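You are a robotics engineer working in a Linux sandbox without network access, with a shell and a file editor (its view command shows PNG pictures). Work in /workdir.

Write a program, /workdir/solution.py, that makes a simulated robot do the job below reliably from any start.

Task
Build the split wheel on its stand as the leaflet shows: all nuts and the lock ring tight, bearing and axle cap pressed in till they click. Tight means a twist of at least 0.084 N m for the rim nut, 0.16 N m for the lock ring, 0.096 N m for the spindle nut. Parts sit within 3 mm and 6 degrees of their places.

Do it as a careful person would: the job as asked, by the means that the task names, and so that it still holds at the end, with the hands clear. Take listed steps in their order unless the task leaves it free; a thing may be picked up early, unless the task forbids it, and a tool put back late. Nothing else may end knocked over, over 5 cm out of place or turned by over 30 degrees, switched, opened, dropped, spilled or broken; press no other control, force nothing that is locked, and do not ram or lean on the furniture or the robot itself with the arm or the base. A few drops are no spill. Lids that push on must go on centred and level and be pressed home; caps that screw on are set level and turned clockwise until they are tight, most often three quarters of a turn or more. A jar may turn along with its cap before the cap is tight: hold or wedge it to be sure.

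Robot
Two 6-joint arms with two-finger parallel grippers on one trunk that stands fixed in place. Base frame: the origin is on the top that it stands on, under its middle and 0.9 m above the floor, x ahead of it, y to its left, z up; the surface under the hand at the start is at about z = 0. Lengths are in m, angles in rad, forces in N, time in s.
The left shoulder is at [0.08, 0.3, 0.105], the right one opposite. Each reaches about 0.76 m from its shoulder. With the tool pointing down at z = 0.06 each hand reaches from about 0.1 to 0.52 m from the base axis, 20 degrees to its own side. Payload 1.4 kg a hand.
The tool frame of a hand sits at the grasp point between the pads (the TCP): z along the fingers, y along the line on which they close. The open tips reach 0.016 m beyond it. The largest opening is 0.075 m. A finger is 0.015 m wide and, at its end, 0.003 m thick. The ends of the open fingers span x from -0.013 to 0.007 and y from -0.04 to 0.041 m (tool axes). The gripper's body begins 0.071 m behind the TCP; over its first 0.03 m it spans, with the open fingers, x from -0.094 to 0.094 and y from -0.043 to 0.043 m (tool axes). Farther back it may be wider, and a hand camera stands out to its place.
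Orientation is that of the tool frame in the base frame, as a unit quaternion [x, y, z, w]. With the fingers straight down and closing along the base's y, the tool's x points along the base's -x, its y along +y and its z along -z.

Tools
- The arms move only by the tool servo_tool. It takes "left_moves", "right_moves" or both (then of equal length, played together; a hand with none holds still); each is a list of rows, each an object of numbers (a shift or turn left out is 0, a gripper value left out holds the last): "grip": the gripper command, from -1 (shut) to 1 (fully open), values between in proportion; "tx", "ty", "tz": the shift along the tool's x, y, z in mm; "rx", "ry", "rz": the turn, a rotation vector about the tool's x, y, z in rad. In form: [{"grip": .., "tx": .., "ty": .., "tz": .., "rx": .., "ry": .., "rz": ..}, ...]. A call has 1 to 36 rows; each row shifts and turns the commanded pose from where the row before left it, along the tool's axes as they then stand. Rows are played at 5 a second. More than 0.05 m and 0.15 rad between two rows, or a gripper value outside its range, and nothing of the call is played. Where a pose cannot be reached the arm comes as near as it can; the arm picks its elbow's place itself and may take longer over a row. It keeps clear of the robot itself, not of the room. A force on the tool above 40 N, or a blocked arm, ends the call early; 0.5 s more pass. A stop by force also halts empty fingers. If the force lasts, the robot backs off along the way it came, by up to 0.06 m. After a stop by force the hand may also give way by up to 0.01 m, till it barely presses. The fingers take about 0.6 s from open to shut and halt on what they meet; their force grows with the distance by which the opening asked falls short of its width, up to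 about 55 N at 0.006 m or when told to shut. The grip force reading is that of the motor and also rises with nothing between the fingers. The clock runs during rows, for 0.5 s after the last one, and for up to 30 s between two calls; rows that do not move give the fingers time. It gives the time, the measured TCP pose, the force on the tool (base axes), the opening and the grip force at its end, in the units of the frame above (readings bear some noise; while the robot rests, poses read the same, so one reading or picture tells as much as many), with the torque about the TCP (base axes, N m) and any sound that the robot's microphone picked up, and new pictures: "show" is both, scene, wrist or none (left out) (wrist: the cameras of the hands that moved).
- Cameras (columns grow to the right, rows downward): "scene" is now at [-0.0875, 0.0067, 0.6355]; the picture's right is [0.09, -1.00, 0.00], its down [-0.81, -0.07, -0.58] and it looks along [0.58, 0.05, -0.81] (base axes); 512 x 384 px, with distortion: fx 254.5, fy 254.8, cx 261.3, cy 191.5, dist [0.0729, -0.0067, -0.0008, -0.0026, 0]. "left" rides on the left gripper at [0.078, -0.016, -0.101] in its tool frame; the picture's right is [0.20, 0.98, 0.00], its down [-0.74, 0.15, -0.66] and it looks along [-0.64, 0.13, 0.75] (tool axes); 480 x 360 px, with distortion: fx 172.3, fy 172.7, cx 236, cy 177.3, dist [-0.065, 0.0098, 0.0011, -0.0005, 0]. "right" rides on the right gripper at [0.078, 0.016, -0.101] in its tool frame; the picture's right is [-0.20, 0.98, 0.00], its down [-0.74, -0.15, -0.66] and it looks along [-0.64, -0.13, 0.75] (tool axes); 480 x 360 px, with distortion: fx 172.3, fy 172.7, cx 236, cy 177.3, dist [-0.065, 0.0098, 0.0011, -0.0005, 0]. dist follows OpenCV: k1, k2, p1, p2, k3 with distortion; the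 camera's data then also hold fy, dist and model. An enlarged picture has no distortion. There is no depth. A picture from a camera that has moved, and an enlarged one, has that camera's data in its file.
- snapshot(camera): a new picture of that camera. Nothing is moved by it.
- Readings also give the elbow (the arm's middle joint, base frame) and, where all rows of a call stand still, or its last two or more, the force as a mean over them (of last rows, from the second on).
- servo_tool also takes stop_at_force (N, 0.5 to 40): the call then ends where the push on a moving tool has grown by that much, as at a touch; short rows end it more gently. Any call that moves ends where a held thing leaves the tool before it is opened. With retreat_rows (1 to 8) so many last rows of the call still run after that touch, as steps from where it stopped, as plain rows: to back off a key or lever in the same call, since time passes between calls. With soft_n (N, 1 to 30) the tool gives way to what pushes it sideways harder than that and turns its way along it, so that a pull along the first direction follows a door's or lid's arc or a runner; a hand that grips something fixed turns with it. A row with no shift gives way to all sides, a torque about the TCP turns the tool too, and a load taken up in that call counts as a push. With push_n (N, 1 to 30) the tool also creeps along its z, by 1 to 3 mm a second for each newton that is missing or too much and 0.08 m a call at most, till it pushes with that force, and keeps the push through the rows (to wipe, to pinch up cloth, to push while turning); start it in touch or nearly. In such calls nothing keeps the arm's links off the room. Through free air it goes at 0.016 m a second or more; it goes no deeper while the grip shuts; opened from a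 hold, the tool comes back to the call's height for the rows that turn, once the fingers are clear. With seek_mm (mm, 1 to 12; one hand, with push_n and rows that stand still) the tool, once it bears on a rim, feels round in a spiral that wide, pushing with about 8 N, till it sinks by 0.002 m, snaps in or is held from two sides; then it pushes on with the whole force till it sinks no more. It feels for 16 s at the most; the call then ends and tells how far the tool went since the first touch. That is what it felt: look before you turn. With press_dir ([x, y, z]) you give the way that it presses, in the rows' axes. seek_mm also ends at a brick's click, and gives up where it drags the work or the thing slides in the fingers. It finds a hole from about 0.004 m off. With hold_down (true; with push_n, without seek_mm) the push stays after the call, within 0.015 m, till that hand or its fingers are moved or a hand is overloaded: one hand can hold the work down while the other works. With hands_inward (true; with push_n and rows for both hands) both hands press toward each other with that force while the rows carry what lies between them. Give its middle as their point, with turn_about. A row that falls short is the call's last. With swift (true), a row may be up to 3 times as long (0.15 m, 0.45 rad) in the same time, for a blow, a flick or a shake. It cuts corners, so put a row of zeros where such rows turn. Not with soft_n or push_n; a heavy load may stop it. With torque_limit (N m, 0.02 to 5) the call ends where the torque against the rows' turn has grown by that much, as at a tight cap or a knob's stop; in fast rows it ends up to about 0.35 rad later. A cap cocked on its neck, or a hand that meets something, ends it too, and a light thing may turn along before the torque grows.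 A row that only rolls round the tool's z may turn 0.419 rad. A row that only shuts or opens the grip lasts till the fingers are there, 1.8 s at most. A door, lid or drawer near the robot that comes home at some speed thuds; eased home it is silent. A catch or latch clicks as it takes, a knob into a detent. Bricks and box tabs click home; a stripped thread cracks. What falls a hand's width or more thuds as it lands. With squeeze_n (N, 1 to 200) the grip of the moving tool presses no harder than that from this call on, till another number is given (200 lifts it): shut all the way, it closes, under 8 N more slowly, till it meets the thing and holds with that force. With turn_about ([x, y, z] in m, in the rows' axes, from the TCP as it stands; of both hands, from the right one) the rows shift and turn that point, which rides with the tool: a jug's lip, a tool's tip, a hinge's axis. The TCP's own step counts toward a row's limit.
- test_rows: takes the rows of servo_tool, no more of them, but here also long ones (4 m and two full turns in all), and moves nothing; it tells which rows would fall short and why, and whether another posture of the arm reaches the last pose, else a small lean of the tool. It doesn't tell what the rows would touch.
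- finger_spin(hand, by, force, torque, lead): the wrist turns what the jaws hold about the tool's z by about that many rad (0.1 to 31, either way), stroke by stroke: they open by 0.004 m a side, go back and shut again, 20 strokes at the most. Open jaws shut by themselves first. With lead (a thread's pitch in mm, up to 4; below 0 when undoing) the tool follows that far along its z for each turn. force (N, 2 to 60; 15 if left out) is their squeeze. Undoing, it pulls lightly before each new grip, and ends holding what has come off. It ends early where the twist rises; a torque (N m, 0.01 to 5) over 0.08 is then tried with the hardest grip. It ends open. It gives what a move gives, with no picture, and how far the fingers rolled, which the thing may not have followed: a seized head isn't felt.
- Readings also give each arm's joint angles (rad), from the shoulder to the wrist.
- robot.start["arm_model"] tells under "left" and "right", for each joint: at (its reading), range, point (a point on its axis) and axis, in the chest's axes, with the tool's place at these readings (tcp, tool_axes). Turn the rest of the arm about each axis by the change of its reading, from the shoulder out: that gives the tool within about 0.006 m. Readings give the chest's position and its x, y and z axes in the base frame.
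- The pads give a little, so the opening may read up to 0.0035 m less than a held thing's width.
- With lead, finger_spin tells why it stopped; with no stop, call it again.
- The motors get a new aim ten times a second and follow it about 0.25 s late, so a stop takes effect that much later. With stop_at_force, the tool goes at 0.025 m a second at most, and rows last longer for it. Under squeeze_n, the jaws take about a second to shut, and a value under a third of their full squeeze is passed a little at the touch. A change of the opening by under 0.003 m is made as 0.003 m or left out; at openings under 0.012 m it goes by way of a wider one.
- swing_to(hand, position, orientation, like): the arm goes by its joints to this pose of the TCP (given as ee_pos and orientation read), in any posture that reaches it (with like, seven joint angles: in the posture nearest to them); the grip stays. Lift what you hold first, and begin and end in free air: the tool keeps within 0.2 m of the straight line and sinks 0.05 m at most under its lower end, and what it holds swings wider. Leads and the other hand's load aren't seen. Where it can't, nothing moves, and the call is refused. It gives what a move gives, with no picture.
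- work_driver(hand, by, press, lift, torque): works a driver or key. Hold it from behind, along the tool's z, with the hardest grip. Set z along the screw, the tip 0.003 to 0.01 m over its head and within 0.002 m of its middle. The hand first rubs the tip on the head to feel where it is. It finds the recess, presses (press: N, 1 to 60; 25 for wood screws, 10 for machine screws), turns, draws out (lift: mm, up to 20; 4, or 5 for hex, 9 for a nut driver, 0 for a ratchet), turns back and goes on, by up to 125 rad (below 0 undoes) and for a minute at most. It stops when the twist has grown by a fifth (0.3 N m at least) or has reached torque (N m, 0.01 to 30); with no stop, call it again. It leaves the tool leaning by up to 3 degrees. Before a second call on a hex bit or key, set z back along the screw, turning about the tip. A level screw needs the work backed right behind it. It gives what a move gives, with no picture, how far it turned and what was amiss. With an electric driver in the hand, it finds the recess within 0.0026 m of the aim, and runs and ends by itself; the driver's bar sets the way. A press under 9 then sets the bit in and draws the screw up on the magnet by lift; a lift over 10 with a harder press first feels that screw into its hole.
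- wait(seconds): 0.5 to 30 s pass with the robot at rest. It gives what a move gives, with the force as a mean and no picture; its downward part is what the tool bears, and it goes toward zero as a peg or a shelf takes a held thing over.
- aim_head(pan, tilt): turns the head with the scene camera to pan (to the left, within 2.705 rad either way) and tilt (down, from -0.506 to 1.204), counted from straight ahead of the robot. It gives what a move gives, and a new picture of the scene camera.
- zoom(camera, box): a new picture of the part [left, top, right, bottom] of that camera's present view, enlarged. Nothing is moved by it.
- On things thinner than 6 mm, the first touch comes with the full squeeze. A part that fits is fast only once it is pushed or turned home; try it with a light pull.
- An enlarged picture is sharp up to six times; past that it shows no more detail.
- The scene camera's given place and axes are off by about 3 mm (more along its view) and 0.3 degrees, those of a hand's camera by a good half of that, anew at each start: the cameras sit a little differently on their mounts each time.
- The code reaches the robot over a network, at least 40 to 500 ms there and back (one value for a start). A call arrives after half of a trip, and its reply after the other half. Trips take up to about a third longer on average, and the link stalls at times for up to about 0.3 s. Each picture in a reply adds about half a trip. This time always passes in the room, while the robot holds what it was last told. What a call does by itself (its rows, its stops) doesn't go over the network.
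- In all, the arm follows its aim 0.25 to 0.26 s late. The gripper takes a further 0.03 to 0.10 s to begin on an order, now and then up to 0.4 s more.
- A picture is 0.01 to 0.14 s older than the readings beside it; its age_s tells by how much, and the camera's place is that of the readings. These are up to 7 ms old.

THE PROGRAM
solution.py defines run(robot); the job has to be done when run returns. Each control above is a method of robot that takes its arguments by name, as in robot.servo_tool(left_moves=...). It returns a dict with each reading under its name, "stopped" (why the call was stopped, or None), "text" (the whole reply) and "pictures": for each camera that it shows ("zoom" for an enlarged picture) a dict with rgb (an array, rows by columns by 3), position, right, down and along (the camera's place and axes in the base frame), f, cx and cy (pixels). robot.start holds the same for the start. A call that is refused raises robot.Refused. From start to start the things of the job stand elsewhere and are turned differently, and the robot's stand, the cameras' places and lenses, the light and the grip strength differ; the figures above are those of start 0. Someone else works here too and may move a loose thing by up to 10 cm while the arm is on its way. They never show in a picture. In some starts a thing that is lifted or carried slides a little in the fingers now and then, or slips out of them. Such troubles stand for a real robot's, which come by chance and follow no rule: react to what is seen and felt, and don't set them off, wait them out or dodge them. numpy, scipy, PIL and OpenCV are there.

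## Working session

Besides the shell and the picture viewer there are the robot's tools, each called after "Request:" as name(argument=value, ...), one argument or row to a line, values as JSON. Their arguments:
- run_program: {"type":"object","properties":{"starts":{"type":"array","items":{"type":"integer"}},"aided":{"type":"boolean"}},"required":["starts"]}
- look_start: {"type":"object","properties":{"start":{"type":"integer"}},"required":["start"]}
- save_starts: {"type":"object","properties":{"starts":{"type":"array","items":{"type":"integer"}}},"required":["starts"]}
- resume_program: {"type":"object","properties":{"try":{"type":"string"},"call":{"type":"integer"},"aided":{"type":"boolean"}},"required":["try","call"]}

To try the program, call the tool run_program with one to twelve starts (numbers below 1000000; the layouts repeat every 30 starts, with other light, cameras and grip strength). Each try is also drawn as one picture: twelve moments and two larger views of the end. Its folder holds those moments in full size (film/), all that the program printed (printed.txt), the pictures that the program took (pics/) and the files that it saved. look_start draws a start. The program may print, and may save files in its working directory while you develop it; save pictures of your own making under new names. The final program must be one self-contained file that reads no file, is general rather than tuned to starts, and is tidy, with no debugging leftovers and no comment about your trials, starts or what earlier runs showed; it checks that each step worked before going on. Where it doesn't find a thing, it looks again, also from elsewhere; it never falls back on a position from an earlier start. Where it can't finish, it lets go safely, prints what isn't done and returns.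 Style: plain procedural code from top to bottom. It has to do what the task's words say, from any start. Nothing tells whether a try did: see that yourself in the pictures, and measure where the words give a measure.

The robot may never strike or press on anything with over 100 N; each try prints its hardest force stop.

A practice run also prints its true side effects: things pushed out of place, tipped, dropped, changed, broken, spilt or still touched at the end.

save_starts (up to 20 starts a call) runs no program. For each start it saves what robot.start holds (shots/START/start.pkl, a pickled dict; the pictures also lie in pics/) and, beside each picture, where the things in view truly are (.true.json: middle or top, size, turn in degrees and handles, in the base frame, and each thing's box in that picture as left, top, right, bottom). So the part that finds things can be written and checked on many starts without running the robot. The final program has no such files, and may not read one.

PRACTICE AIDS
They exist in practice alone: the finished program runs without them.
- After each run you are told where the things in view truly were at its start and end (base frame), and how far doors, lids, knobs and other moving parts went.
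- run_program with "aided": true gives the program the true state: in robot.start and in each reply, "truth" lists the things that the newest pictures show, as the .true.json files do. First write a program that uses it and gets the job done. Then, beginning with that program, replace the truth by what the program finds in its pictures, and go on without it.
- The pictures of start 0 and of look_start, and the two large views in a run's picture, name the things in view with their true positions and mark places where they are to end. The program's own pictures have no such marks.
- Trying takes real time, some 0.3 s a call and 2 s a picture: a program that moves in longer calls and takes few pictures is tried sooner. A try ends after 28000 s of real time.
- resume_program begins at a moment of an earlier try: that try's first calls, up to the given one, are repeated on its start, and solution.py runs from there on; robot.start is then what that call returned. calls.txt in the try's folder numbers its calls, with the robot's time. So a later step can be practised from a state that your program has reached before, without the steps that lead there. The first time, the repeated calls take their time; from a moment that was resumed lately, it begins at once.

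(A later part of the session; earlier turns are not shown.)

Request:
run_program(
  starts=[27,133,130,131,144,129,113,152,150,143,117,159],
  aided=false,
)

```text
start 27: the program ran to its end; ended at 1456 s after 807 calls; force stops 0; side effects: none; picture: runs/022_start27/film.png
truly, at the start (base frame, m): solid tyre middle [0.324, 0.294, 0.028], turned -90.0 degrees; outer rim middle [0.352, -0.178, 0.019], turned -90.0 degrees; rim washer middle [0.272, 0.422, 0.019], turned -90.0 degrees; rim washer middle [0.312, 0.422, 0.019], turned -90.0 degrees; rim washer middle [0.352, 0.422, 0.019], turned -90.0 degrees; rim washer middle [0.392, 0.422, 0.019], turned -90.0 degrees; disc spacer middle [0.244, -0.01, 0.013], turned -90.0 degrees; brake rotor middle [0.262, -0.279, 0.024], turned -90.0 degrees; spacer tube middle [0.24, -0.158, 0.028], turned -90.0 degrees; axle spacer middle [0.308, -0.07, 0.014], turned -90.0 degrees; wide washer middle [0.23, 0.176, 0.02], turned -90.0 degrees; rim nut middle [0.36, -0.018, 0.014], turned -90.0 degrees; rim nut middle [0.36, -0.062, 0.014], turned -90.0 degrees; rim nut middle [0.402, -0.018, 0.014], turned -90.0 degrees; rim nut middle [0.402, -0.062, 0.014], turned -90.0 degrees; lock ring middle [0.244, -0.08, 0.014], turned -90.0 degrees
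truly, at the end (base frame, m): solid tyre middle [0.314, 0.093, 0.047], turned -119.0 degrees; outer rim middle [0.313, 0.092, 0.069], turned -91.0 degrees; rim washer middle [0.279, 0.128, 0.069], turned -92.0 degrees; rim washer middle [0.349, 0.057, 0.069], turned 67.0 degrees; rim washer middle [0.349, 0.127, 0.069], turned -165.0 degrees; rim washer middle [0.279, 0.057, 0.069], turned 168.0 degrees; brake rotor middle [0.314, 0.092, 0.09], turned -30.0 degrees; axle spacer middle [0.314, 0.093, 0.11], turned -77.0 degrees; wide washer middle [0.314, 0.093, 0.117], turned -91.0 degrees; rim nut middle [0.278, 0.057, 0.075], turned -121.0 degrees; rim nut middle [0.35, 0.127, 0.075], turned -120.0 degrees; lock ring middle [0.314, 0.092, 0.1], turned -36.0 degrees; hub bearing middle [0.314, 0.092, 0.101], turned -116.0 degrees; spindle nut middle [0.314, 0.092, 0.123], turned 15.0 degrees; axle cap middle [0.314, 0.092, 0.135], turned -86.0 degrees; wheel hub bearing middle [0.26, -0.56, 0.041], slid to 0.0 (shut 0.0, open 0.007)
truly, parts that move: wheel hub bearing slides from 0 (shut) to 7 (open) mm: 0 at the start, 0 to 0 on the way, 0 at the end
Fitted the tyre.
Fitted the outer rim.
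Fitted the rim washer.
Fitted the rim washer.
Fitted the rim washer.
Trouble with the rim washer: it slipped out of the fingers.
Trouble with the rim washer: it is not where it was.
Trouble with the rim washer: it is not where it was.
Fitted the rim washer.
Fitted the rim nut, tight at 0.27 N m.
Fitted the rim nut, tight at 0.30 N m.
Fitted the rim nut, tight at 0.47 N m.
Fitted the rim nut, tight at 0.29 N m.
Fitted the disc spacer.
Fitted the brake rotor.
Fitted the lock ring, tight at 0.58 N m.
Fitted the spacer tube.
Fitted the hub bearing, with a click.
Fitted the axle spacer.
Fitted the wide washer.
Fitted the spindle nut, tight at 0.44 N m.
Fitted the axle cap, with a click.

start 133: the program ran to its end; ended at 1443 s after 759 calls; force stops 0; side effects: none; picture: runs/022_start133/film.png
truly, at the start (base frame, m): solid tyre middle [0.324, 0.294, 0.028], turned -90.0 degrees; outer rim middle [0.352, -0.178, 0.019], turned -90.0 degrees; rim washer middle [0.272, 0.422, 0.019], turned -90.0 degrees; rim washer middle [0.312, 0.422, 0.019], turned -90.0 degrees; rim washer middle [0.352, 0.422, 0.019], turned -90.0 degrees; disc spacer middle [0.244, -0.01, 0.013], turned -90.0 degrees; brake rotor middle [0.262, -0.279, 0.024], turned -90.0 degrees; spacer tube middle [0.24, -0.158, 0.028], turned -90.0 degrees; axle spacer middle [0.308, -0.07, 0.014], turned -90.0 degrees; wide washer middle [0.23, 0.176, 0.02], turned -90.0 degrees; rim nut middle [0.36, -0.062, 0.014], turned -90.0 degrees; rim nut middle [0.402, -0.018, 0.014], turned -90.0 degrees; rim nut middle [0.402, -0.062, 0.014], turned -90.0 degrees; lock ring middle [0.244, -0.08, 0.014], turned -90.0 degrees; hub bearing middle [0.308, -0.022, 0.013], turned -90.0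 degrees; spindle nut middle [0.219, 0.114, 0.014], turned -90.0 degrees
truly, at the end (base frame, m): solid tyre middle [0.314, 0.093, 0.047], turned -121.0 degrees; outer rim middle [0.313, 0.093, 0.069], turned -91.0 degrees; rim washer middle [0.278, 0.058, 0.069], turned -166.0 degrees; rim washer middle [0.35, 0.127, 0.069], turned -168.0 degrees; rim washer middle [0.348, 0.057, 0.069], turned -167.0 degrees; brake rotor middle [0.314, 0.093, 0.091], turned -31.0 degrees; axle spacer middle [0.314, 0.093, 0.11], turned -76.0 degrees; wide washer middle [0.314, 0.093, 0.117], turned -123.0 degrees; rim nut middle [0.35, 0.127, 0.075], turned -110.0 degrees; lock ring middle [0.314, 0.092, 0.1], turned -52.0 degrees; hub bearing middle [0.314, 0.092, 0.101], turned -119.0 degrees; spindle nut middle [0.314, 0.092, 0.123], turned 75.0 degrees; axle cap middle [0.314, 0.092, 0.135], turned -91.0 degrees; wheel hub bearing middle [0.26, -0.56, 0.041], slid to 0.0 (shut 0.0, open 0.007); wheel hub bearing middle [0.32, -0.47, 0.041], slid to 0.0 (shut 0.0, open 0.007); wheel hub middle [0.26, -0.56, 0.019], turned 0.0 degrees
truly, parts that move: wheel hub bearing slides from 0 (shut) to 7 (open) mm: 0 at the start, 0 to 0 on the way, 0 at the end
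Fitted the tyre.
Fitted the outer rim.
Fitted the rim washer.
Fitted the rim washer.
Fitted the rim washer.
Fitted the rim washer.
Fitted the rim nut, tight at 0.26 N m.
Fitted the rim nut, tight at 0.27 N m.
Fitted the rim nut, tight at 0.28 N m.
Fitted the rim nut, tight at 0.41 N m.
Fitted the disc spacer.
Fitted the brake rotor.
Fitted the lock ring, tight at 0.61 N m.
Fitted the spacer tube.
Fitted the hub bearing, with a click.
Fitted the axle spacer.
Fitted the wide washer.
Fitted the spindle nut, tight at 0.38 N m.
Fitted the axle cap, with a click.

start 130: the program ran to its end; ended at 1497 s after 752 calls; force stops 0; side effects: none; picture: runs/022_start130/film.png
truly, at the start (base frame, m): solid tyre middle [0.324, 0.294, 0.028], turned -90.0 degrees; outer rim middle [0.352, -0.178, 0.019], turned -90.0 degrees; rim washer middle [0.272, 0.422, 0.019], turned -90.0 degrees; rim washer middle [0.312, 0.422, 0.019], turned -90.0 degrees; rim washer middle [0.352, 0.422, 0.019], turned -90.0 degrees; rim washer middle [0.392, 0.422, 0.019], turned -90.0 degrees; disc spacer middle [0.244, -0.01, 0.013], turned -90.0 degrees; brake rotor middle [0.262, -0.279, 0.024], turned -90.0 degrees; spacer tube middle [0.24, -0.158, 0.028], turned -90.0 degrees; axle spacer middle [0.308, -0.07, 0.014], turned -90.0 degrees; wide washer middle [0.23, 0.176, 0.02], turned -90.0 degrees; rim nut middle [0.36, -0.018, 0.014], turned -90.0 degrees; rim nut middle [0.36, -0.062, 0.014], turned -90.0 degrees; rim nut middle [0.402, -0.018, 0.014], turned -90.0 degrees; rim nut middle [0.402, -0.062, 0.014], turned -90.0 degrees; lock ring middle [0.244, -0.08, 0.014], turned -90.0 degrees
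truly, at the end (base frame, m): solid tyre middle [0.314, 0.093, 0.047], turned -121.0 degrees; outer rim middle [0.314, 0.093, 0.069], turned -92.0 degrees; rim washer middle [0.279, 0.057, 0.069], turned 179.0 degrees; rim washer middle [0.279, 0.128, 0.069], turned -75.0 degrees; rim washer middle [0.349, 0.057, 0.069], turned -150.0 degrees; rim washer middle [0.35, 0.127, 0.069], turned 165.0 degrees; brake rotor middle [0.314, 0.092, 0.091], turned -93.0 degrees; axle spacer middle [0.314, 0.093, 0.11], turned -75.0 degrees; wide washer middle [0.314, 0.093, 0.117], turned -121.0 degrees; rim nut middle [0.35, 0.127, 0.075], turned -113.0 degrees; rim nut middle [0.278, 0.058, 0.075], turned -122.0 degrees; lock ring middle [0.314, 0.092, 0.1], turned 20.0 degrees; hub bearing middle [0.314, 0.092, 0.101], turned -120.0 degrees; spindle nut middle [0.314, 0.092, 0.123], turned 75.0 degrees; axle cap middle [0.314, 0.092, 0.135], turned -91.0 degrees; wheel hub bearing middle [0.26, -0.56, 0.041], slid to 0.0 (shut 0.0, open 0.007)
truly, parts that move: wheel hub bearing slides from 0 (shut) to 7 (open) mm: 0 at the start, 0 to 0 on the way, 0 at the end
Fitted the tyre.
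Fitted the outer rim.
Fitted the rim washer.
Fitted the rim washer.
Fitted the rim washer.
Fitted the rim washer.
Fitted the rim nut, tight at 0.30 N m.
Fitted the rim nut, tight at 0.27 N m.
Fitted the rim nut, tight at 0.26 N m.
Fitted the rim nut, tight at 0.32 N m.
Fitted the disc spacer.
Fitted the brake rotor.
Fitted the lock ring, tight at 0.60 N m.
Fitted the spacer tube.
Fitted the hub bearing, with a click.
Fitted the axle spacer.
Fitted the wide washer.
Fitted the spindle nut, tight at 0.44 N m.
Fitted the axle cap, with a click.

start 131: the program ran to its end; ended at 939 s after 412 calls; force stops 0; side effects: none; picture: runs/022_start131/film.png
truly, at the start (base frame, m): solid tyre middle [0.324, 0.294, 0.028], turned -90.0 degrees; outer rim middle [0.352, -0.178, 0.019], turned -90.0 degrees; rim washer middle [0.272, 0.422, 0.019], turned -90.0 degrees; rim washer middle [0.312, 0.422, 0.019], turned -90.0 degrees; rim washer middle [0.352, 0.422, 0.019], turned -90.0 degrees; disc spacer middle [0.244, -0.01, 0.013], turned -90.0 degrees; brake rotor middle [0.262, -0.279, 0.024], turned -90.0 degrees; spacer tube middle [0.24, -0.158, 0.028], turned -90.0 degrees; axle spacer middle [0.308, -0.07, 0.014], turned -90.0 degrees; wide washer middle [0.23, 0.176, 0.02], turned -90.0 degrees; rim nut middle [0.36, -0.018, 0.014], turned -90.0 degrees; rim nut middle [0.36, -0.062, 0.014], turned -90.0 degrees; rim nut middle [0.402, -0.018, 0.014], turned -90.0 degrees; rim nut middle [0.402, -0.062, 0.014], turned -90.0 degrees; lock ring middle [0.244, -0.08, 0.014], turned -90.0 degrees; hub bearing middle [0.308, -0.022, 0.013], turned -90.0 degrees
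truly, at the end (base frame, m): solid tyre middle [0.314, 0.093, 0.047], turned -88.0 degrees; outer rim middle [0.313, 0.092, 0.069], turned -91.0 degrees; rim washer middle [0.349, 0.127, 0.069], turned -168.0 degrees; rim washer middle [0.278, 0.058, 0.069], turned -168.0 degrees; rim washer middle [0.279, 0.128, 0.069], turned -92.0 degrees; rim washer middle [0.349, 0.057, 0.069], turned 164.0 degrees; disc spacer middle [0.244, -0.01, 0.013], turned -90.0 degrees; brake rotor middle [0.262, -0.279, 0.024], turned -90.0 degrees; wide washer middle [0.23, 0.176, 0.02], turned -90.0 degrees; rim nut middle [0.35, 0.127, 0.075], turned -120.0 degrees; rim nut middle [0.278, 0.057, 0.075], turned -118.0 degrees; lock ring middle [0.244, -0.08, 0.014], turned -90.0 degrees; spindle nut middle [0.234, 0.384, 0.014], turned 60.0 degrees; axle cap middle [0.402, 0.186, 0.016], turned -90.0 degrees; inner rim middle [0.314, 0.092, 0.075], turned -91.0 degrees; wheel kit board middle [0.314, 0.054, 0.013], turned -90.0 degrees
Fitted the tyre.
Fitted the outer rim.
Fitted the rim washer.
Fitted the rim washer.
Fitted the rim washer.
Fitted the rim washer.
Fitted the rim nut, tight at 0.27 N m.
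Fitted the rim nut, tight at 0.27 N m.
Fitted the rim nut, tight at 0.27 N m.
Trouble with the rim nut: it is not where it was.
Trouble with the rim nut: it is not where it was.
Trouble with the rim nut: there is no free way for the arm.
Trouble with the rim nut: there is no free way for the arm.
Trouble with the rim nut: there is no free way for the arm.
Trouble with the rim nut: there is no free way for the arm.
Trouble with the rim nut: there is no free way for the arm.
Trouble with the rim nut: there is no free way for the arm.
Trouble with the rim nut: there is no free way for the arm.
Trouble with the rim nut: there is no free way for the arm.
Stopped: the rim nut could not be fitted. Not done: rim nut, disc spacer, brake rotor, lock ring, spacer tube, hub bearing, axle spacer, wide washer, spindle nut, axle cap.
Trouble with the left hand: there is no free way for the arm.
Trouble with the left hand: there is no free way for the arm.
Trouble with the left hand: there is no free way for the arm.

start 144: the program ran to its end; ended at 1557 s after 712 calls; force stops 0; side effects: none; picture: runs/022_start144/film.png
truly, at the start (base frame, m): solid tyre middle [0.324, 0.294, 0.028], turned -90.0 degrees; outer rim middle [0.352, -0.178, 0.019], turned -90.0 degrees; rim washer middle [0.272, 0.422, 0.019], turned -90.0 degrees; rim washer middle [0.312, 0.422, 0.019], turned -90.0 degrees; rim washer middle [0.352, 0.422, 0.019], turned -90.0 degrees; disc spacer middle [0.244, -0.01, 0.013], turned -90.0 degrees; brake rotor middle [0.262, -0.279, 0.024], turned -90.0 degrees; spacer tube middle [0.24, -0.158, 0.028], turned -90.0 degrees; axle spacer middle [0.308, -0.07, 0.014], turned -90.0 degrees; wide washer middle [0.23, 0.176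, 0.02], turned -90.0 degrees; rim nut middle [0.36, -0.018, 0.014], turned -90.0 degrees; rim nut middle [0.36, -0.062, 0.014], turned -90.0 degrees; rim nut middle [0.402, -0.018, 0.014], turned -90.0 degrees; rim nut middle [0.402, -0.062, 0.014], turned -90.0 degrees; lock ring middle [0.244, -0.08, 0.014], turned -90.0 degrees; hub bearing middle [0.308, -0.022, 0.013], turned -90.0 degrees
truly, at the end (base frame, m): solid tyre middle [0.314, 0.092, 0.047], turned -89.0 degrees; outer rim middle [0.314, 0.093, 0.069], turned -91.0 degrees; rim washer middle [0.35, 0.127, 0.069], turned -167.0 degrees; rim washer middle [0.278, 0.058, 0.069], turned -167.0 degrees; rim washer middle [0.279, 0.128, 0.069], turned -93.0 degrees; brake rotor middle [0.314, 0.092, 0.09], turned -30.0 degrees; axle spacer middle [0.314, 0.092, 0.11], turned -52.0 degrees; wide washer middle [0.314, 0.093, 0.117], turned -120.0 degrees; rim nut middle [0.279, 0.128, 0.075], turned -108.0 degrees; rim nut middle [0.35, 0.127, 0.075], turned -117.0 degrees; lock ring middle [0.314, 0.092, 0.1], turned 8.0 degrees; hub bearing middle [0.314, 0.092, 0.101], turned -120.0 degrees; spindle nut middle [0.314, 0.092, 0.123], turned 75.0 degrees; axle cap middle [0.314, 0.092, 0.135], turned -90.0 degrees; wheel hub bearing middle [0.26, -0.56, 0.041], slid to 0.0 (shut 0.0, open 0.007); wheel hub middle [0.26, -0.56, 0.019], turned 0.0 degrees
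truly, parts that move: wheel hub bearing slides from 0 (shut) to 7 (open) mm: 0 at the start, 0 to 0 on the way, 0 at the end
Trouble with the tyre: it is not where it was.
Fitted the tyre.
Fitted the outer rim.
Fitted the rim washer.
Fitted the rim washer.
Fitted the rim washer.
Fitted the rim washer.
Fitted the rim nut, tight at 0.29 N m.
Fitted the rim nut, tight at 0.28 N m.
Fitted the rim nut, tight at 0.30 N m.
Fitted the rim nut, tight at 0.29 N m.
Fitted the disc spacer.
Fitted the brake rotor.
Fitted the lock ring, tight at 0.57 N m.
Fitted the spacer tube.
Fitted the hub bearing, with a click.
Fitted the axle spacer.
Fitted the wide washer.
Fitted the spindle nut, tight at 0.45 N m.
Fitted the axle cap, with a click.

start 129: the program ran to its end; ended at 1551 s after 773 calls; force stops 0; side effects: none; picture: runs/022_start129/film.png
truly, at the start (base frame, m): solid tyre middle [0.324, 0.294, 0.028], turned -90.0 degrees; outer rim middle [0.352, -0.178, 0.019], turned -90.0 degrees; rim washer middle [0.272, 0.422, 0.019], turned -90.0 degrees; rim washer middle [0.312, 0.422, 0.019], turned -90.0 degrees; rim washer middle [0.352, 0.422, 0.019], turned -90.0 degrees; rim washer middle [0.392, 0.422, 0.019], turned -90.0 degrees; disc spacer middle [0.244, -0.01, 0.013], turned -90.0 degrees; brake rotor middle [0.262, -0.279, 0.024], turned -90.0 degrees; spacer tube middle [0.24, -0.158, 0.028], turned -90.0 degrees; axle spacer middle [0.308, -0.07, 0.014], turned -90.0 degrees; wide washer middle [0.23, 0.176, 0.02], turned -90.0 degrees; rim nut middle [0.36, -0.018, 0.014], turned -90.0 degrees; rim nut middle [0.36, -0.062, 0.014], turned -90.0 degrees; rim nut middle [0.402, -0.018, 0.014], turned -90.0 degrees; rim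 nut middle [0.402, -0.062, 0.014], turned -90.0 degrees; lock ring middle [0.244, -0.08, 0.014], turned -90.0 degrees
truly, at the end (base frame, m): solid tyre middle [0.314, 0.093, 0.047], turned -121.0 degrees; outer rim middle [0.314, 0.093, 0.069], turned -91.0 degrees; rim washer middle [0.278, 0.058, 0.069], turned -167.0 degrees; rim washer middle [0.35, 0.127, 0.069], turned 178.0 degrees; rim washer middle [0.279, 0.128, 0.069], turned -91.0 degrees; rim washer middle [0.349, 0.057, 0.069], turned -136.0 degrees; brake rotor middle [0.314, 0.093, 0.091], turned -31.0 degrees; axle spacer middle [0.314, 0.093, 0.11], turned -74.0 degrees; wide washer middle [0.314, 0.093, 0.117], turned -75.0 degrees; rim nut middle [0.35, 0.127, 0.075], turned -119.0 degrees; rim nut middle [0.349, 0.056, 0.075], turned -31.0 degrees; lock ring middle [0.314, 0.092, 0.1], turned -52.0 degrees; hub bearing middle [0.314, 0.092, 0.101], turned -123.0 degrees; spindle nut middle [0.314, 0.092, 0.123], turned 15.0 degrees; axle cap middle [0.314, 0.092, 0.135], turned -74.0 degrees; wheel hub bearing middle [0.26, -0.56, 0.041], slid to 0.0 (shut 0.0, open 0.007)
truly, parts that move: wheel hub bearing slides from 0 (shut) to 7 (open) mm: 0 at the start, 0 to 0 on the way, 0 at the end
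Fitted the tyre.
Fitted the outer rim.
Fitted the rim washer.
Fitted the rim washer.
Fitted the rim washer.
Fitted the rim washer.
Fitted the rim nut, tight at 0.41 N m.
Fitted the rim nut, tight at 0.29 N m.
Fitted the rim nut, tight at 0.26 N m.
Fitted the rim nut, tight at 0.31 N m.
Fitted the disc spacer.
Fitted the brake rotor.
Fitted the lock ring, tight at 0.81 N m.
Fitted the spacer tube.
Fitted the hub bearing, with a click.
Fitted the axle spacer.
Fitted the wide washer.
Fitted the spindle nut, tight at 0.64 N m.
Fitted the axle cap, with a click.

start 113: the program ran to its end; ended at 1565 s after 772 calls; force stops 0; side effects: none; picture: runs/022_start113/film.png
truly, at the start (base frame, m): solid tyre middle [0.324, 0.294, 0.028], turned -90.0 degrees; outer rim middle [0.352, -0.178, 0.019], turned -90.0 degrees; rim washer middle [0.272, 0.422, 0.019], turned -90.0 degrees; rim washer middle [0.312, 0.422, 0.019], turned -90.0 degrees; rim washer middle [0.352, 0.422, 0.019], turned -90.0 degrees; rim washer middle [0.392, 0.422, 0.019], turned -90.0 degrees; disc spacer middle [0.244, -0.01, 0.013], turned -90.0 degrees; brake rotor middle [0.262, -0.279, 0.024], turned -90.0 degrees; spacer tube middle [0.24, -0.158, 0.028], turned -90.0 degrees; axle spacer middle [0.308, -0.07, 0.014], turned -90.0 degrees; wide washer middle [0.23, 0.176, 0.02], turned -90.0 degrees; rim nut middle [0.36, -0.062, 0.014], turned -90.0 degrees; rim nut middle [0.402, -0.018, 0.014], turned -90.0 degrees; rim nut middle [0.402, -0.062, 0.014], turned -90.0 degrees; lock ring middle [0.244, -0.08, 0.014], turned -90.0 degrees; hub bearing middle [0.308, -0.022, 0.013], turned -90.0 degrees
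truly, at the end (base frame, m): solid tyre middle [0.313, 0.093, 0.047], turned -121.0 degrees; outer rim middle [0.314, 0.093, 0.069], turned -91.0 degrees; rim washer middle [0.279, 0.128, 0.069], turned -92.0 degrees; rim washer middle [0.278, 0.057, 0.069], turned -153.0 degrees; rim washer middle [0.35, 0.127, 0.069], turned 179.0 degrees; rim washer middle [0.349, 0.057, 0.069], turned -152.0 degrees; brake rotor middle [0.315, 0.093, 0.09], turned -31.0 degrees; axle spacer middle [0.314, 0.093, 0.11], turned -76.0 degrees; wide washer middle [0.314, 0.093, 0.117], turned -75.0 degrees; rim nut middle [0.279, 0.128, 0.075], turned 13.0 degrees; rim nut middle [0.35, 0.127, 0.075], turned -120.0 degrees; rim nut middle [0.278, 0.057, 0.075], turned -110.0 degrees; lock ring middle [0.314, 0.092, 0.1], turned -37.0 degrees; hub bearing middle [0.314, 0.092, 0.101], turned -123.0 degrees; spindle nut middle [0.314, 0.092, 0.123], turned 15.0 degrees; axle cap middle [0.314, 0.092, 0.135], turned -75.0 degrees
Fitted the tyre.
Fitted the outer rim.
Fitted the rim washer.
Fitted the rim washer.
Fitted the rim washer.
Fitted the rim washer.
Fitted the rim nut, tight at 0.27 N m.
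Fitted the rim nut, tight at 0.30 N m.
Fitted the rim nut, tight at 0.32 N m.
Fitted the rim nut, tight at 0.26 N m.
Fitted the disc spacer.
Fitted the brake rotor.
Fitted the lock ring, tight at 0.45 N m.
Fitted the spacer tube.
Fitted the hub bearing, with a click.
Fitted the axle spacer.
Fitted the wide washer.
Fitted the spindle nut, tight at 0.36 N m.
Fitted the axle cap, with a click.

start 152: the program ran to its end; ended at 1443 s after 794 calls; force stops 0; side effects: none; picture: runs/022_start152/film.png
truly, at the start (base frame, m): solid tyre middle [0.324, 0.294, 0.028], turned -90.0 degrees; outer rim middle [0.352, -0.178, 0.019], turned -90.0 degrees; rim washer middle [0.272, 0.422, 0.019], turned -90.0 degrees; rim washer middle [0.312, 0.422, 0.019], turned -90.0 degrees; rim washer middle [0.352, 0.422, 0.019], turned -90.0 degrees; rim washer middle [0.392, 0.422, 0.019], turned -90.0 degrees; disc spacer middle [0.244, -0.01, 0.013], turned -90.0 degrees; brake rotor middle [0.262, -0.279, 0.024], turned -90.0 degrees; spacer tube middle [0.24, -0.158, 0.028], turned -90.0 degrees; axle spacer middle [0.308, -0.07, 0.014], turned -90.0 degrees; wide washer middle [0.23, 0.176, 0.02], turned -90.0 degrees; rim nut middle [0.36, -0.018, 0.014], turned -90.0 degrees; rim nut middle [0.36, -0.062, 0.014], turned -90.0 degrees; rim nut middle [0.402, -0.018, 0.014], turned -90.0 degrees; rim nut middle [0.402, -0.062, 0.014], turned -90.0 degrees; lock ring middle [0.244, -0.08, 0.014], turned -90.0 degrees
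truly, at the end (base frame, m): solid tyre middle [0.314, 0.093, 0.047], turned -121.0 degrees; outer rim middle [0.314, 0.092, 0.069], turned -90.0 degrees; rim washer middle [0.35, 0.127, 0.069], turned -166.0 degrees; rim washer middle [0.348, 0.057, 0.069], turned 133.0 degrees; rim washer middle [0.279, 0.128, 0.069], turned -76.0 degrees; rim washer middle [0.278, 0.057, 0.069], turned 163.0 degrees; brake rotor middle [0.315, 0.093, 0.09], turned -31.0 degrees; axle spacer middle [0.314, 0.093, 0.11], turned -76.0 degrees; wide washer middle [0.314, 0.093, 0.117], turned -90.0 degrees; rim nut middle [0.35, 0.127, 0.075], turned -42.0 degrees; rim nut middle [0.279, 0.128, 0.075], turned -119.0 degrees; rim nut middle [0.278, 0.058, 0.075], turned -114.0 degrees; lock ring middle [0.314, 0.092, 0.1], turned -37.0 degrees; hub bearing middle [0.314, 0.092, 0.101], turned -120.0 degrees; spindle nut middle [0.314, 0.092, 0.123], turned 29.0 degrees; axle cap middle [0.314, 0.092, 0.135], turned -90.0 degrees
Fitted the tyre.
Fitted the outer rim.
Fitted the rim washer.
Fitted the rim washer.
Fitted the rim washer.
Fitted the rim washer.
Fitted the rim nut, tight at 0.34 N m.
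Fitted the rim nut, tight at 0.33 N m.
Fitted the rim nut, tight at 0.27 N m.
Fitted the rim nut, tight at 0.41 N m.
Fitted the disc spacer.
Fitted the brake rotor.
Fitted the lock ring, tight at 0.43 N m.
Trouble with the spacer tube: its place can't be reached with this grip.
Trouble with the spacer tube: its place can't be reached with this grip.
Fitted the spacer tube.
Fitted the hub bearing, with a click.
Fitted the axle spacer.
Fitted the wide washer.
Fitted the spindle nut, tight at 0.43 N m.
Fitted the axle cap, with a click.

start 150: the program ran to its end; ended at 1529 s after 730 calls; force stops 0; side effects: none; picture: runs/022_start150/film.png
truly, at the start (base frame, m): solid tyre middle [0.324, 0.294, 0.028], turned -90.0 degrees; outer rim middle [0.352, -0.178, 0.019], turned -90.0 degrees; rim washer middle [0.272, 0.422, 0.019], turned -90.0 degrees; rim washer middle [0.312, 0.422, 0.019], turned -90.0 degrees; rim washer middle [0.352, 0.422, 0.019], turned -90.0 degrees; disc spacer middle [0.244, -0.01, 0.013], turned -90.0 degrees; brake rotor middle [0.262, -0.279, 0.024], turned -90.0 degrees; spacer tube middle [0.24, -0.158, 0.028], turned -90.0 degrees; axle spacer middle [0.308, -0.07, 0.014], turned -90.0 degrees; wide washer middle [0.23, 0.176, 0.02], turned -90.0 degrees; rim nut middle [0.36, -0.062, 0.014], turned -90.0 degrees; rim nut middle [0.402, -0.018, 0.014], turned -90.0 degrees; rim nut middle [0.402, -0.062, 0.014], turned -90.0 degrees; lock ring middle [0.244, -0.08, 0.014], turned -90.0 degrees; hub bearing middle [0.308, -0.022, 0.013], turned -90.0 degrees; spindle nut middle [0.219, 0.114, 0.014], turned -90.0 degrees
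truly, at the end (base frame, m): solid tyre middle [0.314, 0.093, 0.047], turned -88.0 degrees; outer rim middle [0.314, 0.093, 0.069], turned -91.0 degrees; rim washer middle [0.278, 0.058, 0.069], turned -167.0 degrees; rim washer middle [0.279, 0.128, 0.069], turned -92.0 degrees; rim washer middle [0.349, 0.128, 0.069], turned -168.0 degrees; brake rotor middle [0.314, 0.092, 0.09], turned -91.0 degrees; axle spacer middle [0.314, 0.093, 0.11], turned -75.0 degrees; wide washer middle [0.314, 0.092, 0.117], turned -107.0 degrees; rim nut middle [0.35, 0.127, 0.075], turned -114.0 degrees; lock ring middle [0.314, 0.092, 0.1], turned 24.0 degrees; hub bearing middle [0.314, 0.092, 0.101], turned -121.0 degrees; spindle nut middle [0.314, 0.092, 0.123], turned 75.0 degrees; axle cap middle [0.314, 0.092, 0.135], turned -90.0 degrees; wheel hub bearing middle [0.26, -0.56, 0.041], slid to 0.0 (shut 0.0, open 0.007); wheel hub bearing middle [0.32, -0.47, 0.041], slid to 0.0 (shut 0.0, open 0.007); wheel hub middle [0.26, -0.56, 0.019], turned 0.0 degrees
truly, parts that move: wheel hub bearing slides from 0 (shut) to 7 (open) mm: 0 at the start, 0 to 0 on the way, 0 at the end
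Trouble with the tyre: it is not where it was.
Fitted the tyre.
Fitted the outer rim.
Fitted the rim washer.
Fitted the rim washer.
Fitted the rim washer.
Fitted the rim washer.
Fitted the rim nut, tight at 0.32 N m.
Fitted the rim nut, tight at 0.34 N m.
Fitted the rim nut, tight at 0.33 N m.
Fitted the rim nut, tight at 0.31 N m.
Fitted the disc spacer.
Fitted the brake rotor.
Fitted the lock ring, tight at 0.43 N m.
Fitted the spacer tube.
Fitted the hub bearing, with a click.
Fitted the axle spacer.
Fitted the wide washer.
Fitted the spindle nut, tight at 0.37 N m.
Fitted the axle cap, with a click.

start 143: the program ran to its end; ended at 1625 s after 836 calls; force stops 0; side effects: none; picture: runs/022_start143/film.png
truly, at the start (base frame, m): solid tyre middle [0.324, 0.294, 0.028], turned -90.0 degrees; outer rim middle [0.352, -0.178, 0.019], turned -90.0 degrees; rim washer middle [0.272, 0.422, 0.019], turned -90.0 degrees; rim washer middle [0.312, 0.422, 0.019], turned -90.0 degrees; rim washer middle [0.352, 0.422, 0.019], turned -90.0 degrees; rim washer middle [0.392, 0.422, 0.019], turned -90.0 degrees; disc spacer middle [0.244, -0.01, 0.013], turned -90.0 degrees; brake rotor middle [0.262, -0.279, 0.024], turned -90.0 degrees; spacer tube middle [0.24, -0.158, 0.028], turned -90.0 degrees; axle spacer middle [0.308, -0.07, 0.014], turned -90.0 degrees; wide washer middle [0.23, 0.176, 0.02], turned -90.0 degrees; rim nut middle [0.36, -0.062, 0.014], turned -90.0 degrees; rim nut middle [0.402, -0.018, 0.014], turned -90.0 degrees; rim nut middle [0.402, -0.062, 0.014], turned -90.0 degrees; lock ring middle [0.244, -0.08, 0.014], turned -90.0 degrees; hub bearing middle [0.308, -0.022, 0.013], turned -90.0 degrees
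truly, at the end (base frame, m): solid tyre middle [0.314, 0.093, 0.047], turned -123.0 degrees; outer rim middle [0.314, 0.092, 0.069], turned -91.0 degrees; rim washer middle [0.35, 0.127, 0.069], turned -166.0 degrees; rim washer middle [0.278, 0.058, 0.069], turned -152.0 degrees; rim washer middle [0.348, 0.056, 0.069], turned -75.0 degrees; rim washer middle [0.278, 0.128, 0.069], turned -122.0 degrees; brake rotor middle [0.314, 0.093, 0.09], turned -31.0 degrees; axle spacer middle [0.314, 0.093, 0.11], turned -75.0 degrees; wide washer middle [0.314, 0.093, 0.117], turned -75.0 degrees; rim nut middle [0.278, 0.057, 0.075], turned -122.0 degrees; rim nut middle [0.35, 0.127, 0.075], turned -125.0 degrees; lock ring middle [0.314, 0.092, 0.1], turned -39.0 degrees; hub bearing middle [0.314, 0.092, 0.101], turned -120.0 degrees; spindle nut middle [0.314, 0.092, 0.123], turned 30.0 degrees; axle cap middle [0.314, 0.092, 0.135], turned -76.0 degrees; wheel hub bearing middle [0.26, -0.56, 0.041], slid to 0.0 (shut 0.0, open 0.007)
truly, parts that move: wheel hub bearing slides from 0 (shut) to 7 (open) mm: 0 at the start, 0 to 0 on the way, 0 at the end
Fitted the tyre.
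Fitted the outer rim.
Fitted the rim washer.
Fitted the rim washer.
Fitted the rim washer.
Fitted the rim washer.
Fitted the rim nut, tight at 0.27 N m.
Fitted the rim nut, tight at 0.32 N m.
Fitted the rim nut, tight at 0.47 N m.
Fitted the rim nut, tight at 0.28 N m.
Fitted the disc spacer.
Fitted the brake rotor.
Fitted the lock ring, tight at 0.54 N m.
Trouble with the spacer tube: it does not go down to its place.
Trouble with the spacer tube: it does not go down to its place.
Fitted the spacer tube.
Fitted the hub bearing, with a click.
Fitted the axle spacer.
Fitted the wide washer.
Fitted the spindle nut, tight at 0.56 N m.
Fitted the axle cap, with a click.

start 117: the program ran to its end; ended at 1511 s after 729 calls; force stops 0; side effects: none; picture: runs/022_start117/film.png
truly, at the start (base frame, m): solid tyre middle [0.324, 0.294, 0.028], turned -90.0 degrees; outer rim middle [0.352, -0.178, 0.019], turned -90.0 degrees; rim washer middle [0.272, 0.422, 0.019], turned -90.0 degrees; rim washer middle [0.312, 0.422, 0.019], turned -90.0 degrees; rim washer middle [0.352, 0.422, 0.019], turned -90.0 degrees; rim washer middle [0.392, 0.422, 0.019], turned -90.0 degrees; disc spacer middle [0.244, -0.01, 0.013], turned -90.0 degrees; brake rotor middle [0.262, -0.279, 0.024], turned -90.0 degrees; spacer tube middle [0.24, -0.158, 0.028], turned -90.0 degrees; axle spacer middle [0.308, -0.07, 0.014], turned -90.0 degrees; wide washer middle [0.23, 0.176, 0.02], turned -90.0 degrees; rim nut middle [0.36, -0.018, 0.014], turned -90.0 degrees; rim nut middle [0.36, -0.062, 0.014], turned -90.0 degrees; rim nut middle [0.402, -0.018, 0.014], turned -90.0 degrees; rim nut middle [0.402, -0.062, 0.014], turned -90.0 degrees; lock ring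 middle [0.244, -0.08, 0.014], turned -90.0 degrees
truly, at the end (base frame, m): solid tyre middle [0.314, 0.093, 0.047], turned -121.0 degrees; outer rim middle [0.314, 0.092, 0.069], turned -91.0 degrees; rim washer middle [0.35, 0.127, 0.069], turned -166.0 degrees; rim washer middle [0.279, 0.128, 0.069], turned -91.0 degrees; rim washer middle [0.278, 0.058, 0.069], turned -166.0 degrees; rim washer middle [0.349, 0.057, 0.069], turned 104.0 degrees; brake rotor middle [0.314, 0.092, 0.09], turned -30.0 degrees; axle spacer middle [0.314, 0.093, 0.11], turned -76.0 degrees; wide washer middle [0.313, 0.093, 0.117], turned -90.0 degrees; rim nut middle [0.279, 0.128, 0.075], turned -107.0 degrees; rim nut middle [0.35, 0.127, 0.075], turned -116.0 degrees; lock ring middle [0.314, 0.092, 0.1], turned -37.0 degrees; hub bearing middle [0.314, 0.092, 0.101], turned -122.0 degrees; spindle nut middle [0.314, 0.092, 0.123], turned 15.0 degrees; axle cap middle [0.314, 0.092, 0.135], turned -89.0 degrees; wheel hub bearing middle [0.26, -0.56, 0.041], slid to 0.0 (shut 0.0, open 0.007)
truly, parts that move: wheel hub bearing slides from 0 (shut) to 7 (open) mm: 0 at the start, 0 to 0 on the way, 0 at the end
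Fitted the tyre.
Fitted the outer rim.
Fitted the rim washer.
Fitted the rim washer.
Fitted the rim washer.
Fitted the rim washer.
Fitted the rim nut, tight at 0.34 N m.
Trouble with the rim nut: it is not where it was.
Fitted the rim nut, tight at 0.28 N m.
Fitted the rim nut, tight at 0.26 N m.
Fitted the rim nut, tight at 0.43 N m.
Fitted the disc spacer.
Fitted the brake rotor.
Fitted the lock ring, tight at 0.41 N m.
Fitted the spacer tube.
Fitted the hub bearing, with a click.
Fitted the axle spacer.
Fitted the wide washer.
Fitted the spindle nut, tight at 0.61 N m.
Fitted the axle cap, with a click.

start 159: the program ran to its end; ended at 1818 s after 898 calls; force stops 0; side effects: none; picture: runs/022_start159/film.png
truly, at the start (base frame, m): solid tyre middle [0.324, 0.294, 0.028], turned -90.0 degrees; outer rim middle [0.352, -0.178, 0.019], turned -90.0 degrees; rim washer middle [0.272, 0.422, 0.019], turned -90.0 degrees; rim washer middle [0.312, 0.422, 0.019], turned -90.0 degrees; rim washer middle [0.352, 0.422, 0.019], turned -90.0 degrees; rim washer middle [0.392, 0.422, 0.019], turned -90.0 degrees; disc spacer middle [0.244, -0.01, 0.013], turned -90.0 degrees; brake rotor middle [0.262, -0.279, 0.024], turned -90.0 degrees; spacer tube middle [0.24, -0.158, 0.028], turned -90.0 degrees; axle spacer middle [0.308, -0.07, 0.014], turned -90.0 degrees; wide washer middle [0.23, 0.176, 0.02], turned -90.0 degrees; rim nut middle [0.36, -0.018, 0.014], turned -90.0 degrees; rim nut middle [0.36, -0.062, 0.014], turned -90.0 degrees; rim nut middle [0.402, -0.018, 0.014], turned -90.0 degrees; rim nut middle [0.402, -0.062, 0.014], turned -90.0 degrees; lock ring middle [0.244, -0.08, 0.014], turned -90.0 degrees
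truly, at the end (base frame, m): solid tyre middle [0.313, 0.092, 0.047], turned -123.0 degrees; outer rim middle [0.314, 0.093, 0.069], turned -91.0 degrees; rim washer middle [0.278, 0.058, 0.069], turned -167.0 degrees; rim washer middle [0.35, 0.127, 0.069], turned -167.0 degrees; rim washer middle [0.348, 0.057, 0.069], turned -78.0 degrees; rim washer middle [0.279, 0.128, 0.069], turned -129.0 degrees; brake rotor middle [0.314, 0.093, 0.09], turned -31.0 degrees; axle spacer middle [0.314, 0.093, 0.11], turned -57.0 degrees; wide washer middle [0.314, 0.093, 0.117], turned -75.0 degrees; rim nut middle [0.35, 0.127, 0.075], turned -122.0 degrees; rim nut middle [0.278, 0.058, 0.075], turned -112.0 degrees; lock ring middle [0.314, 0.092, 0.1], turned -51.0 degrees; hub bearing middle [0.314, 0.092, 0.101], turned -119.0 degrees; spindle nut middle [0.314, 0.092, 0.123], turned 29.0 degrees; axle cap middle [0.314, 0.092, 0.135], turned -76.0 degrees; wheel hub bearing middle [0.26, -0.56, 0.041], slid to 0.0 (shut 0.0, open 0.007)
truly, parts that move: wheel hub bearing slides from 0 (shut) to 7 (open) mm: 0 at the start, 0 to 0 on the way, 0 at the end
Fitted the tyre.
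Fitted the outer rim.
Fitted the rim washer.
Fitted the rim washer.
Fitted the rim washer.
Fitted the rim washer.
Fitted the rim nut, tight at 0.30 N m.
Fitted the rim nut, tight at 0.27 N m.
Fitted the rim nut, tight at 0.35 N m.
Trouble with the rim nut: it is not where it was.
Fitted the rim nut, tight at 0.31 N m.
Fitted the disc spacer.
Fitted the brake rotor.
Fitted the lock ring, tight at 0.65 N m.
Fitted the spacer tube.
Fitted the hub bearing, with a click.
Fitted the axle spacer.
Fitted the wide washer.
Fitted the spindle nut, tight at 0.70 N m.
Fitted the axle cap, with a click.
```

```bash
cd /workdir && cp solution.py final_v2.py && cp -r src src_v8 && tail -75 runs/022_start131/calls.txt | cut -c1-220; ls runs/022_start131/ runs/022_start131/pics | tail -40
```

```text
338 736.0 s servo_tool
339 739.0 s servo_tool
340 739.5 s zoom
341 742.7 s servo_tool
342 743.1 s zoom
343 746.2 s servo_tool
344 746.5 s zoom
345 750.9 s servo_tool
346 753.8 s servo_tool
347 757.3 s servo_tool
348 760.4 s servo_tool
349 760.8 s zoom
350 765.2 s servo_tool
351 768.3 s servo_tool
352 773.2 s servo_tool
353 776.3 s servo_tool
354 776.7 s zoom
355 779.4 s servo_tool
356 784.7 s servo_tool
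357 787.6 s servo_tool
358 788.0 s zoom
359 790.5 s servo_tool
360 795.9 s servo_tool
361 797.2 s servo_tool
362 798.5 s servo_tool
363 799.8 s servo_tool
364 801.4 s servo_tool
365 803.6 s servo_tool
366 804.0 s zoom
367 809.6 s servo_tool
368 810.0 s zoom
369 811.8 s servo_tool
370 813.9 s servo_tool
371 814.3 s zoom
372 824.0 s servo_tool
373 825.4 s aim_head
374 825.9 s zoom
375 826.5 s zoom
376 827.0 s zoom
377 827.6 s zoom
378 828.2 s zoom
379 828.7 s zoom
380 829.3 s zoom
381 829.9 s zoom
382 830.5 s zoom
383 831.0 s zoom
384 836.4 s zoom
385 842.5 s servo_tool
386 842.9 s zoom
387 843.9 s zoom
388 848.2 s servo_tool
389 848.6 s zoom
390 854.7 s servo_tool
391 855.1 s zoom
392 862.3 s servo_tool
393 862.7 s zoom
394 870.6 s servo_tool
395 876.6 s servo_tool
396 877.0 s zoom
397 890.4 s servo_tool
398 890.8 s zoom
399 892.6 s servo_tool
400 895.0 s servo_tool
401 895.4 s zoom
402 903.2 s servo_tool
403 907.7 s servo_tool
404 911.9 s servo_tool
405 915.9 s servo_tool
406 920.5 s servo_tool
407 925.2 s servo_tool
408 929.0 s servo_tool
409 932.9 s servo_tool
410 934.8 s servo_tool
411 936.7 s servo_tool
412 938.5 s servo_tool
421_scene.json
421_scene.png
422_zoom.json
422_zoom.png
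423_zoom.json
423_zoom.png
424_zoom.json
424_zoom.png
425_zoom.json
425_zoom.png
426_zoom.json
426_zoom.png
427_zoom.json
427_zoom.png
428_zoom.json
428_zoom.png
429_zoom.json
429_zoom.png
430_zoom.json
430_zoom.png
431_zoom.json
431_zoom.png
432_zoom.json
432_zoom.png
434_zoom.json
434_zoom.png
435_zoom.json
435_zoom.png
437_zoom.json
437_zoom.png
439_zoom.json
439_zoom.png
441_zoom.json
441_zoom.png
445_zoom.json
445_zoom.png
447_zoom.json
447_zoom.png
450_zoom.json
450_zoom.png
```

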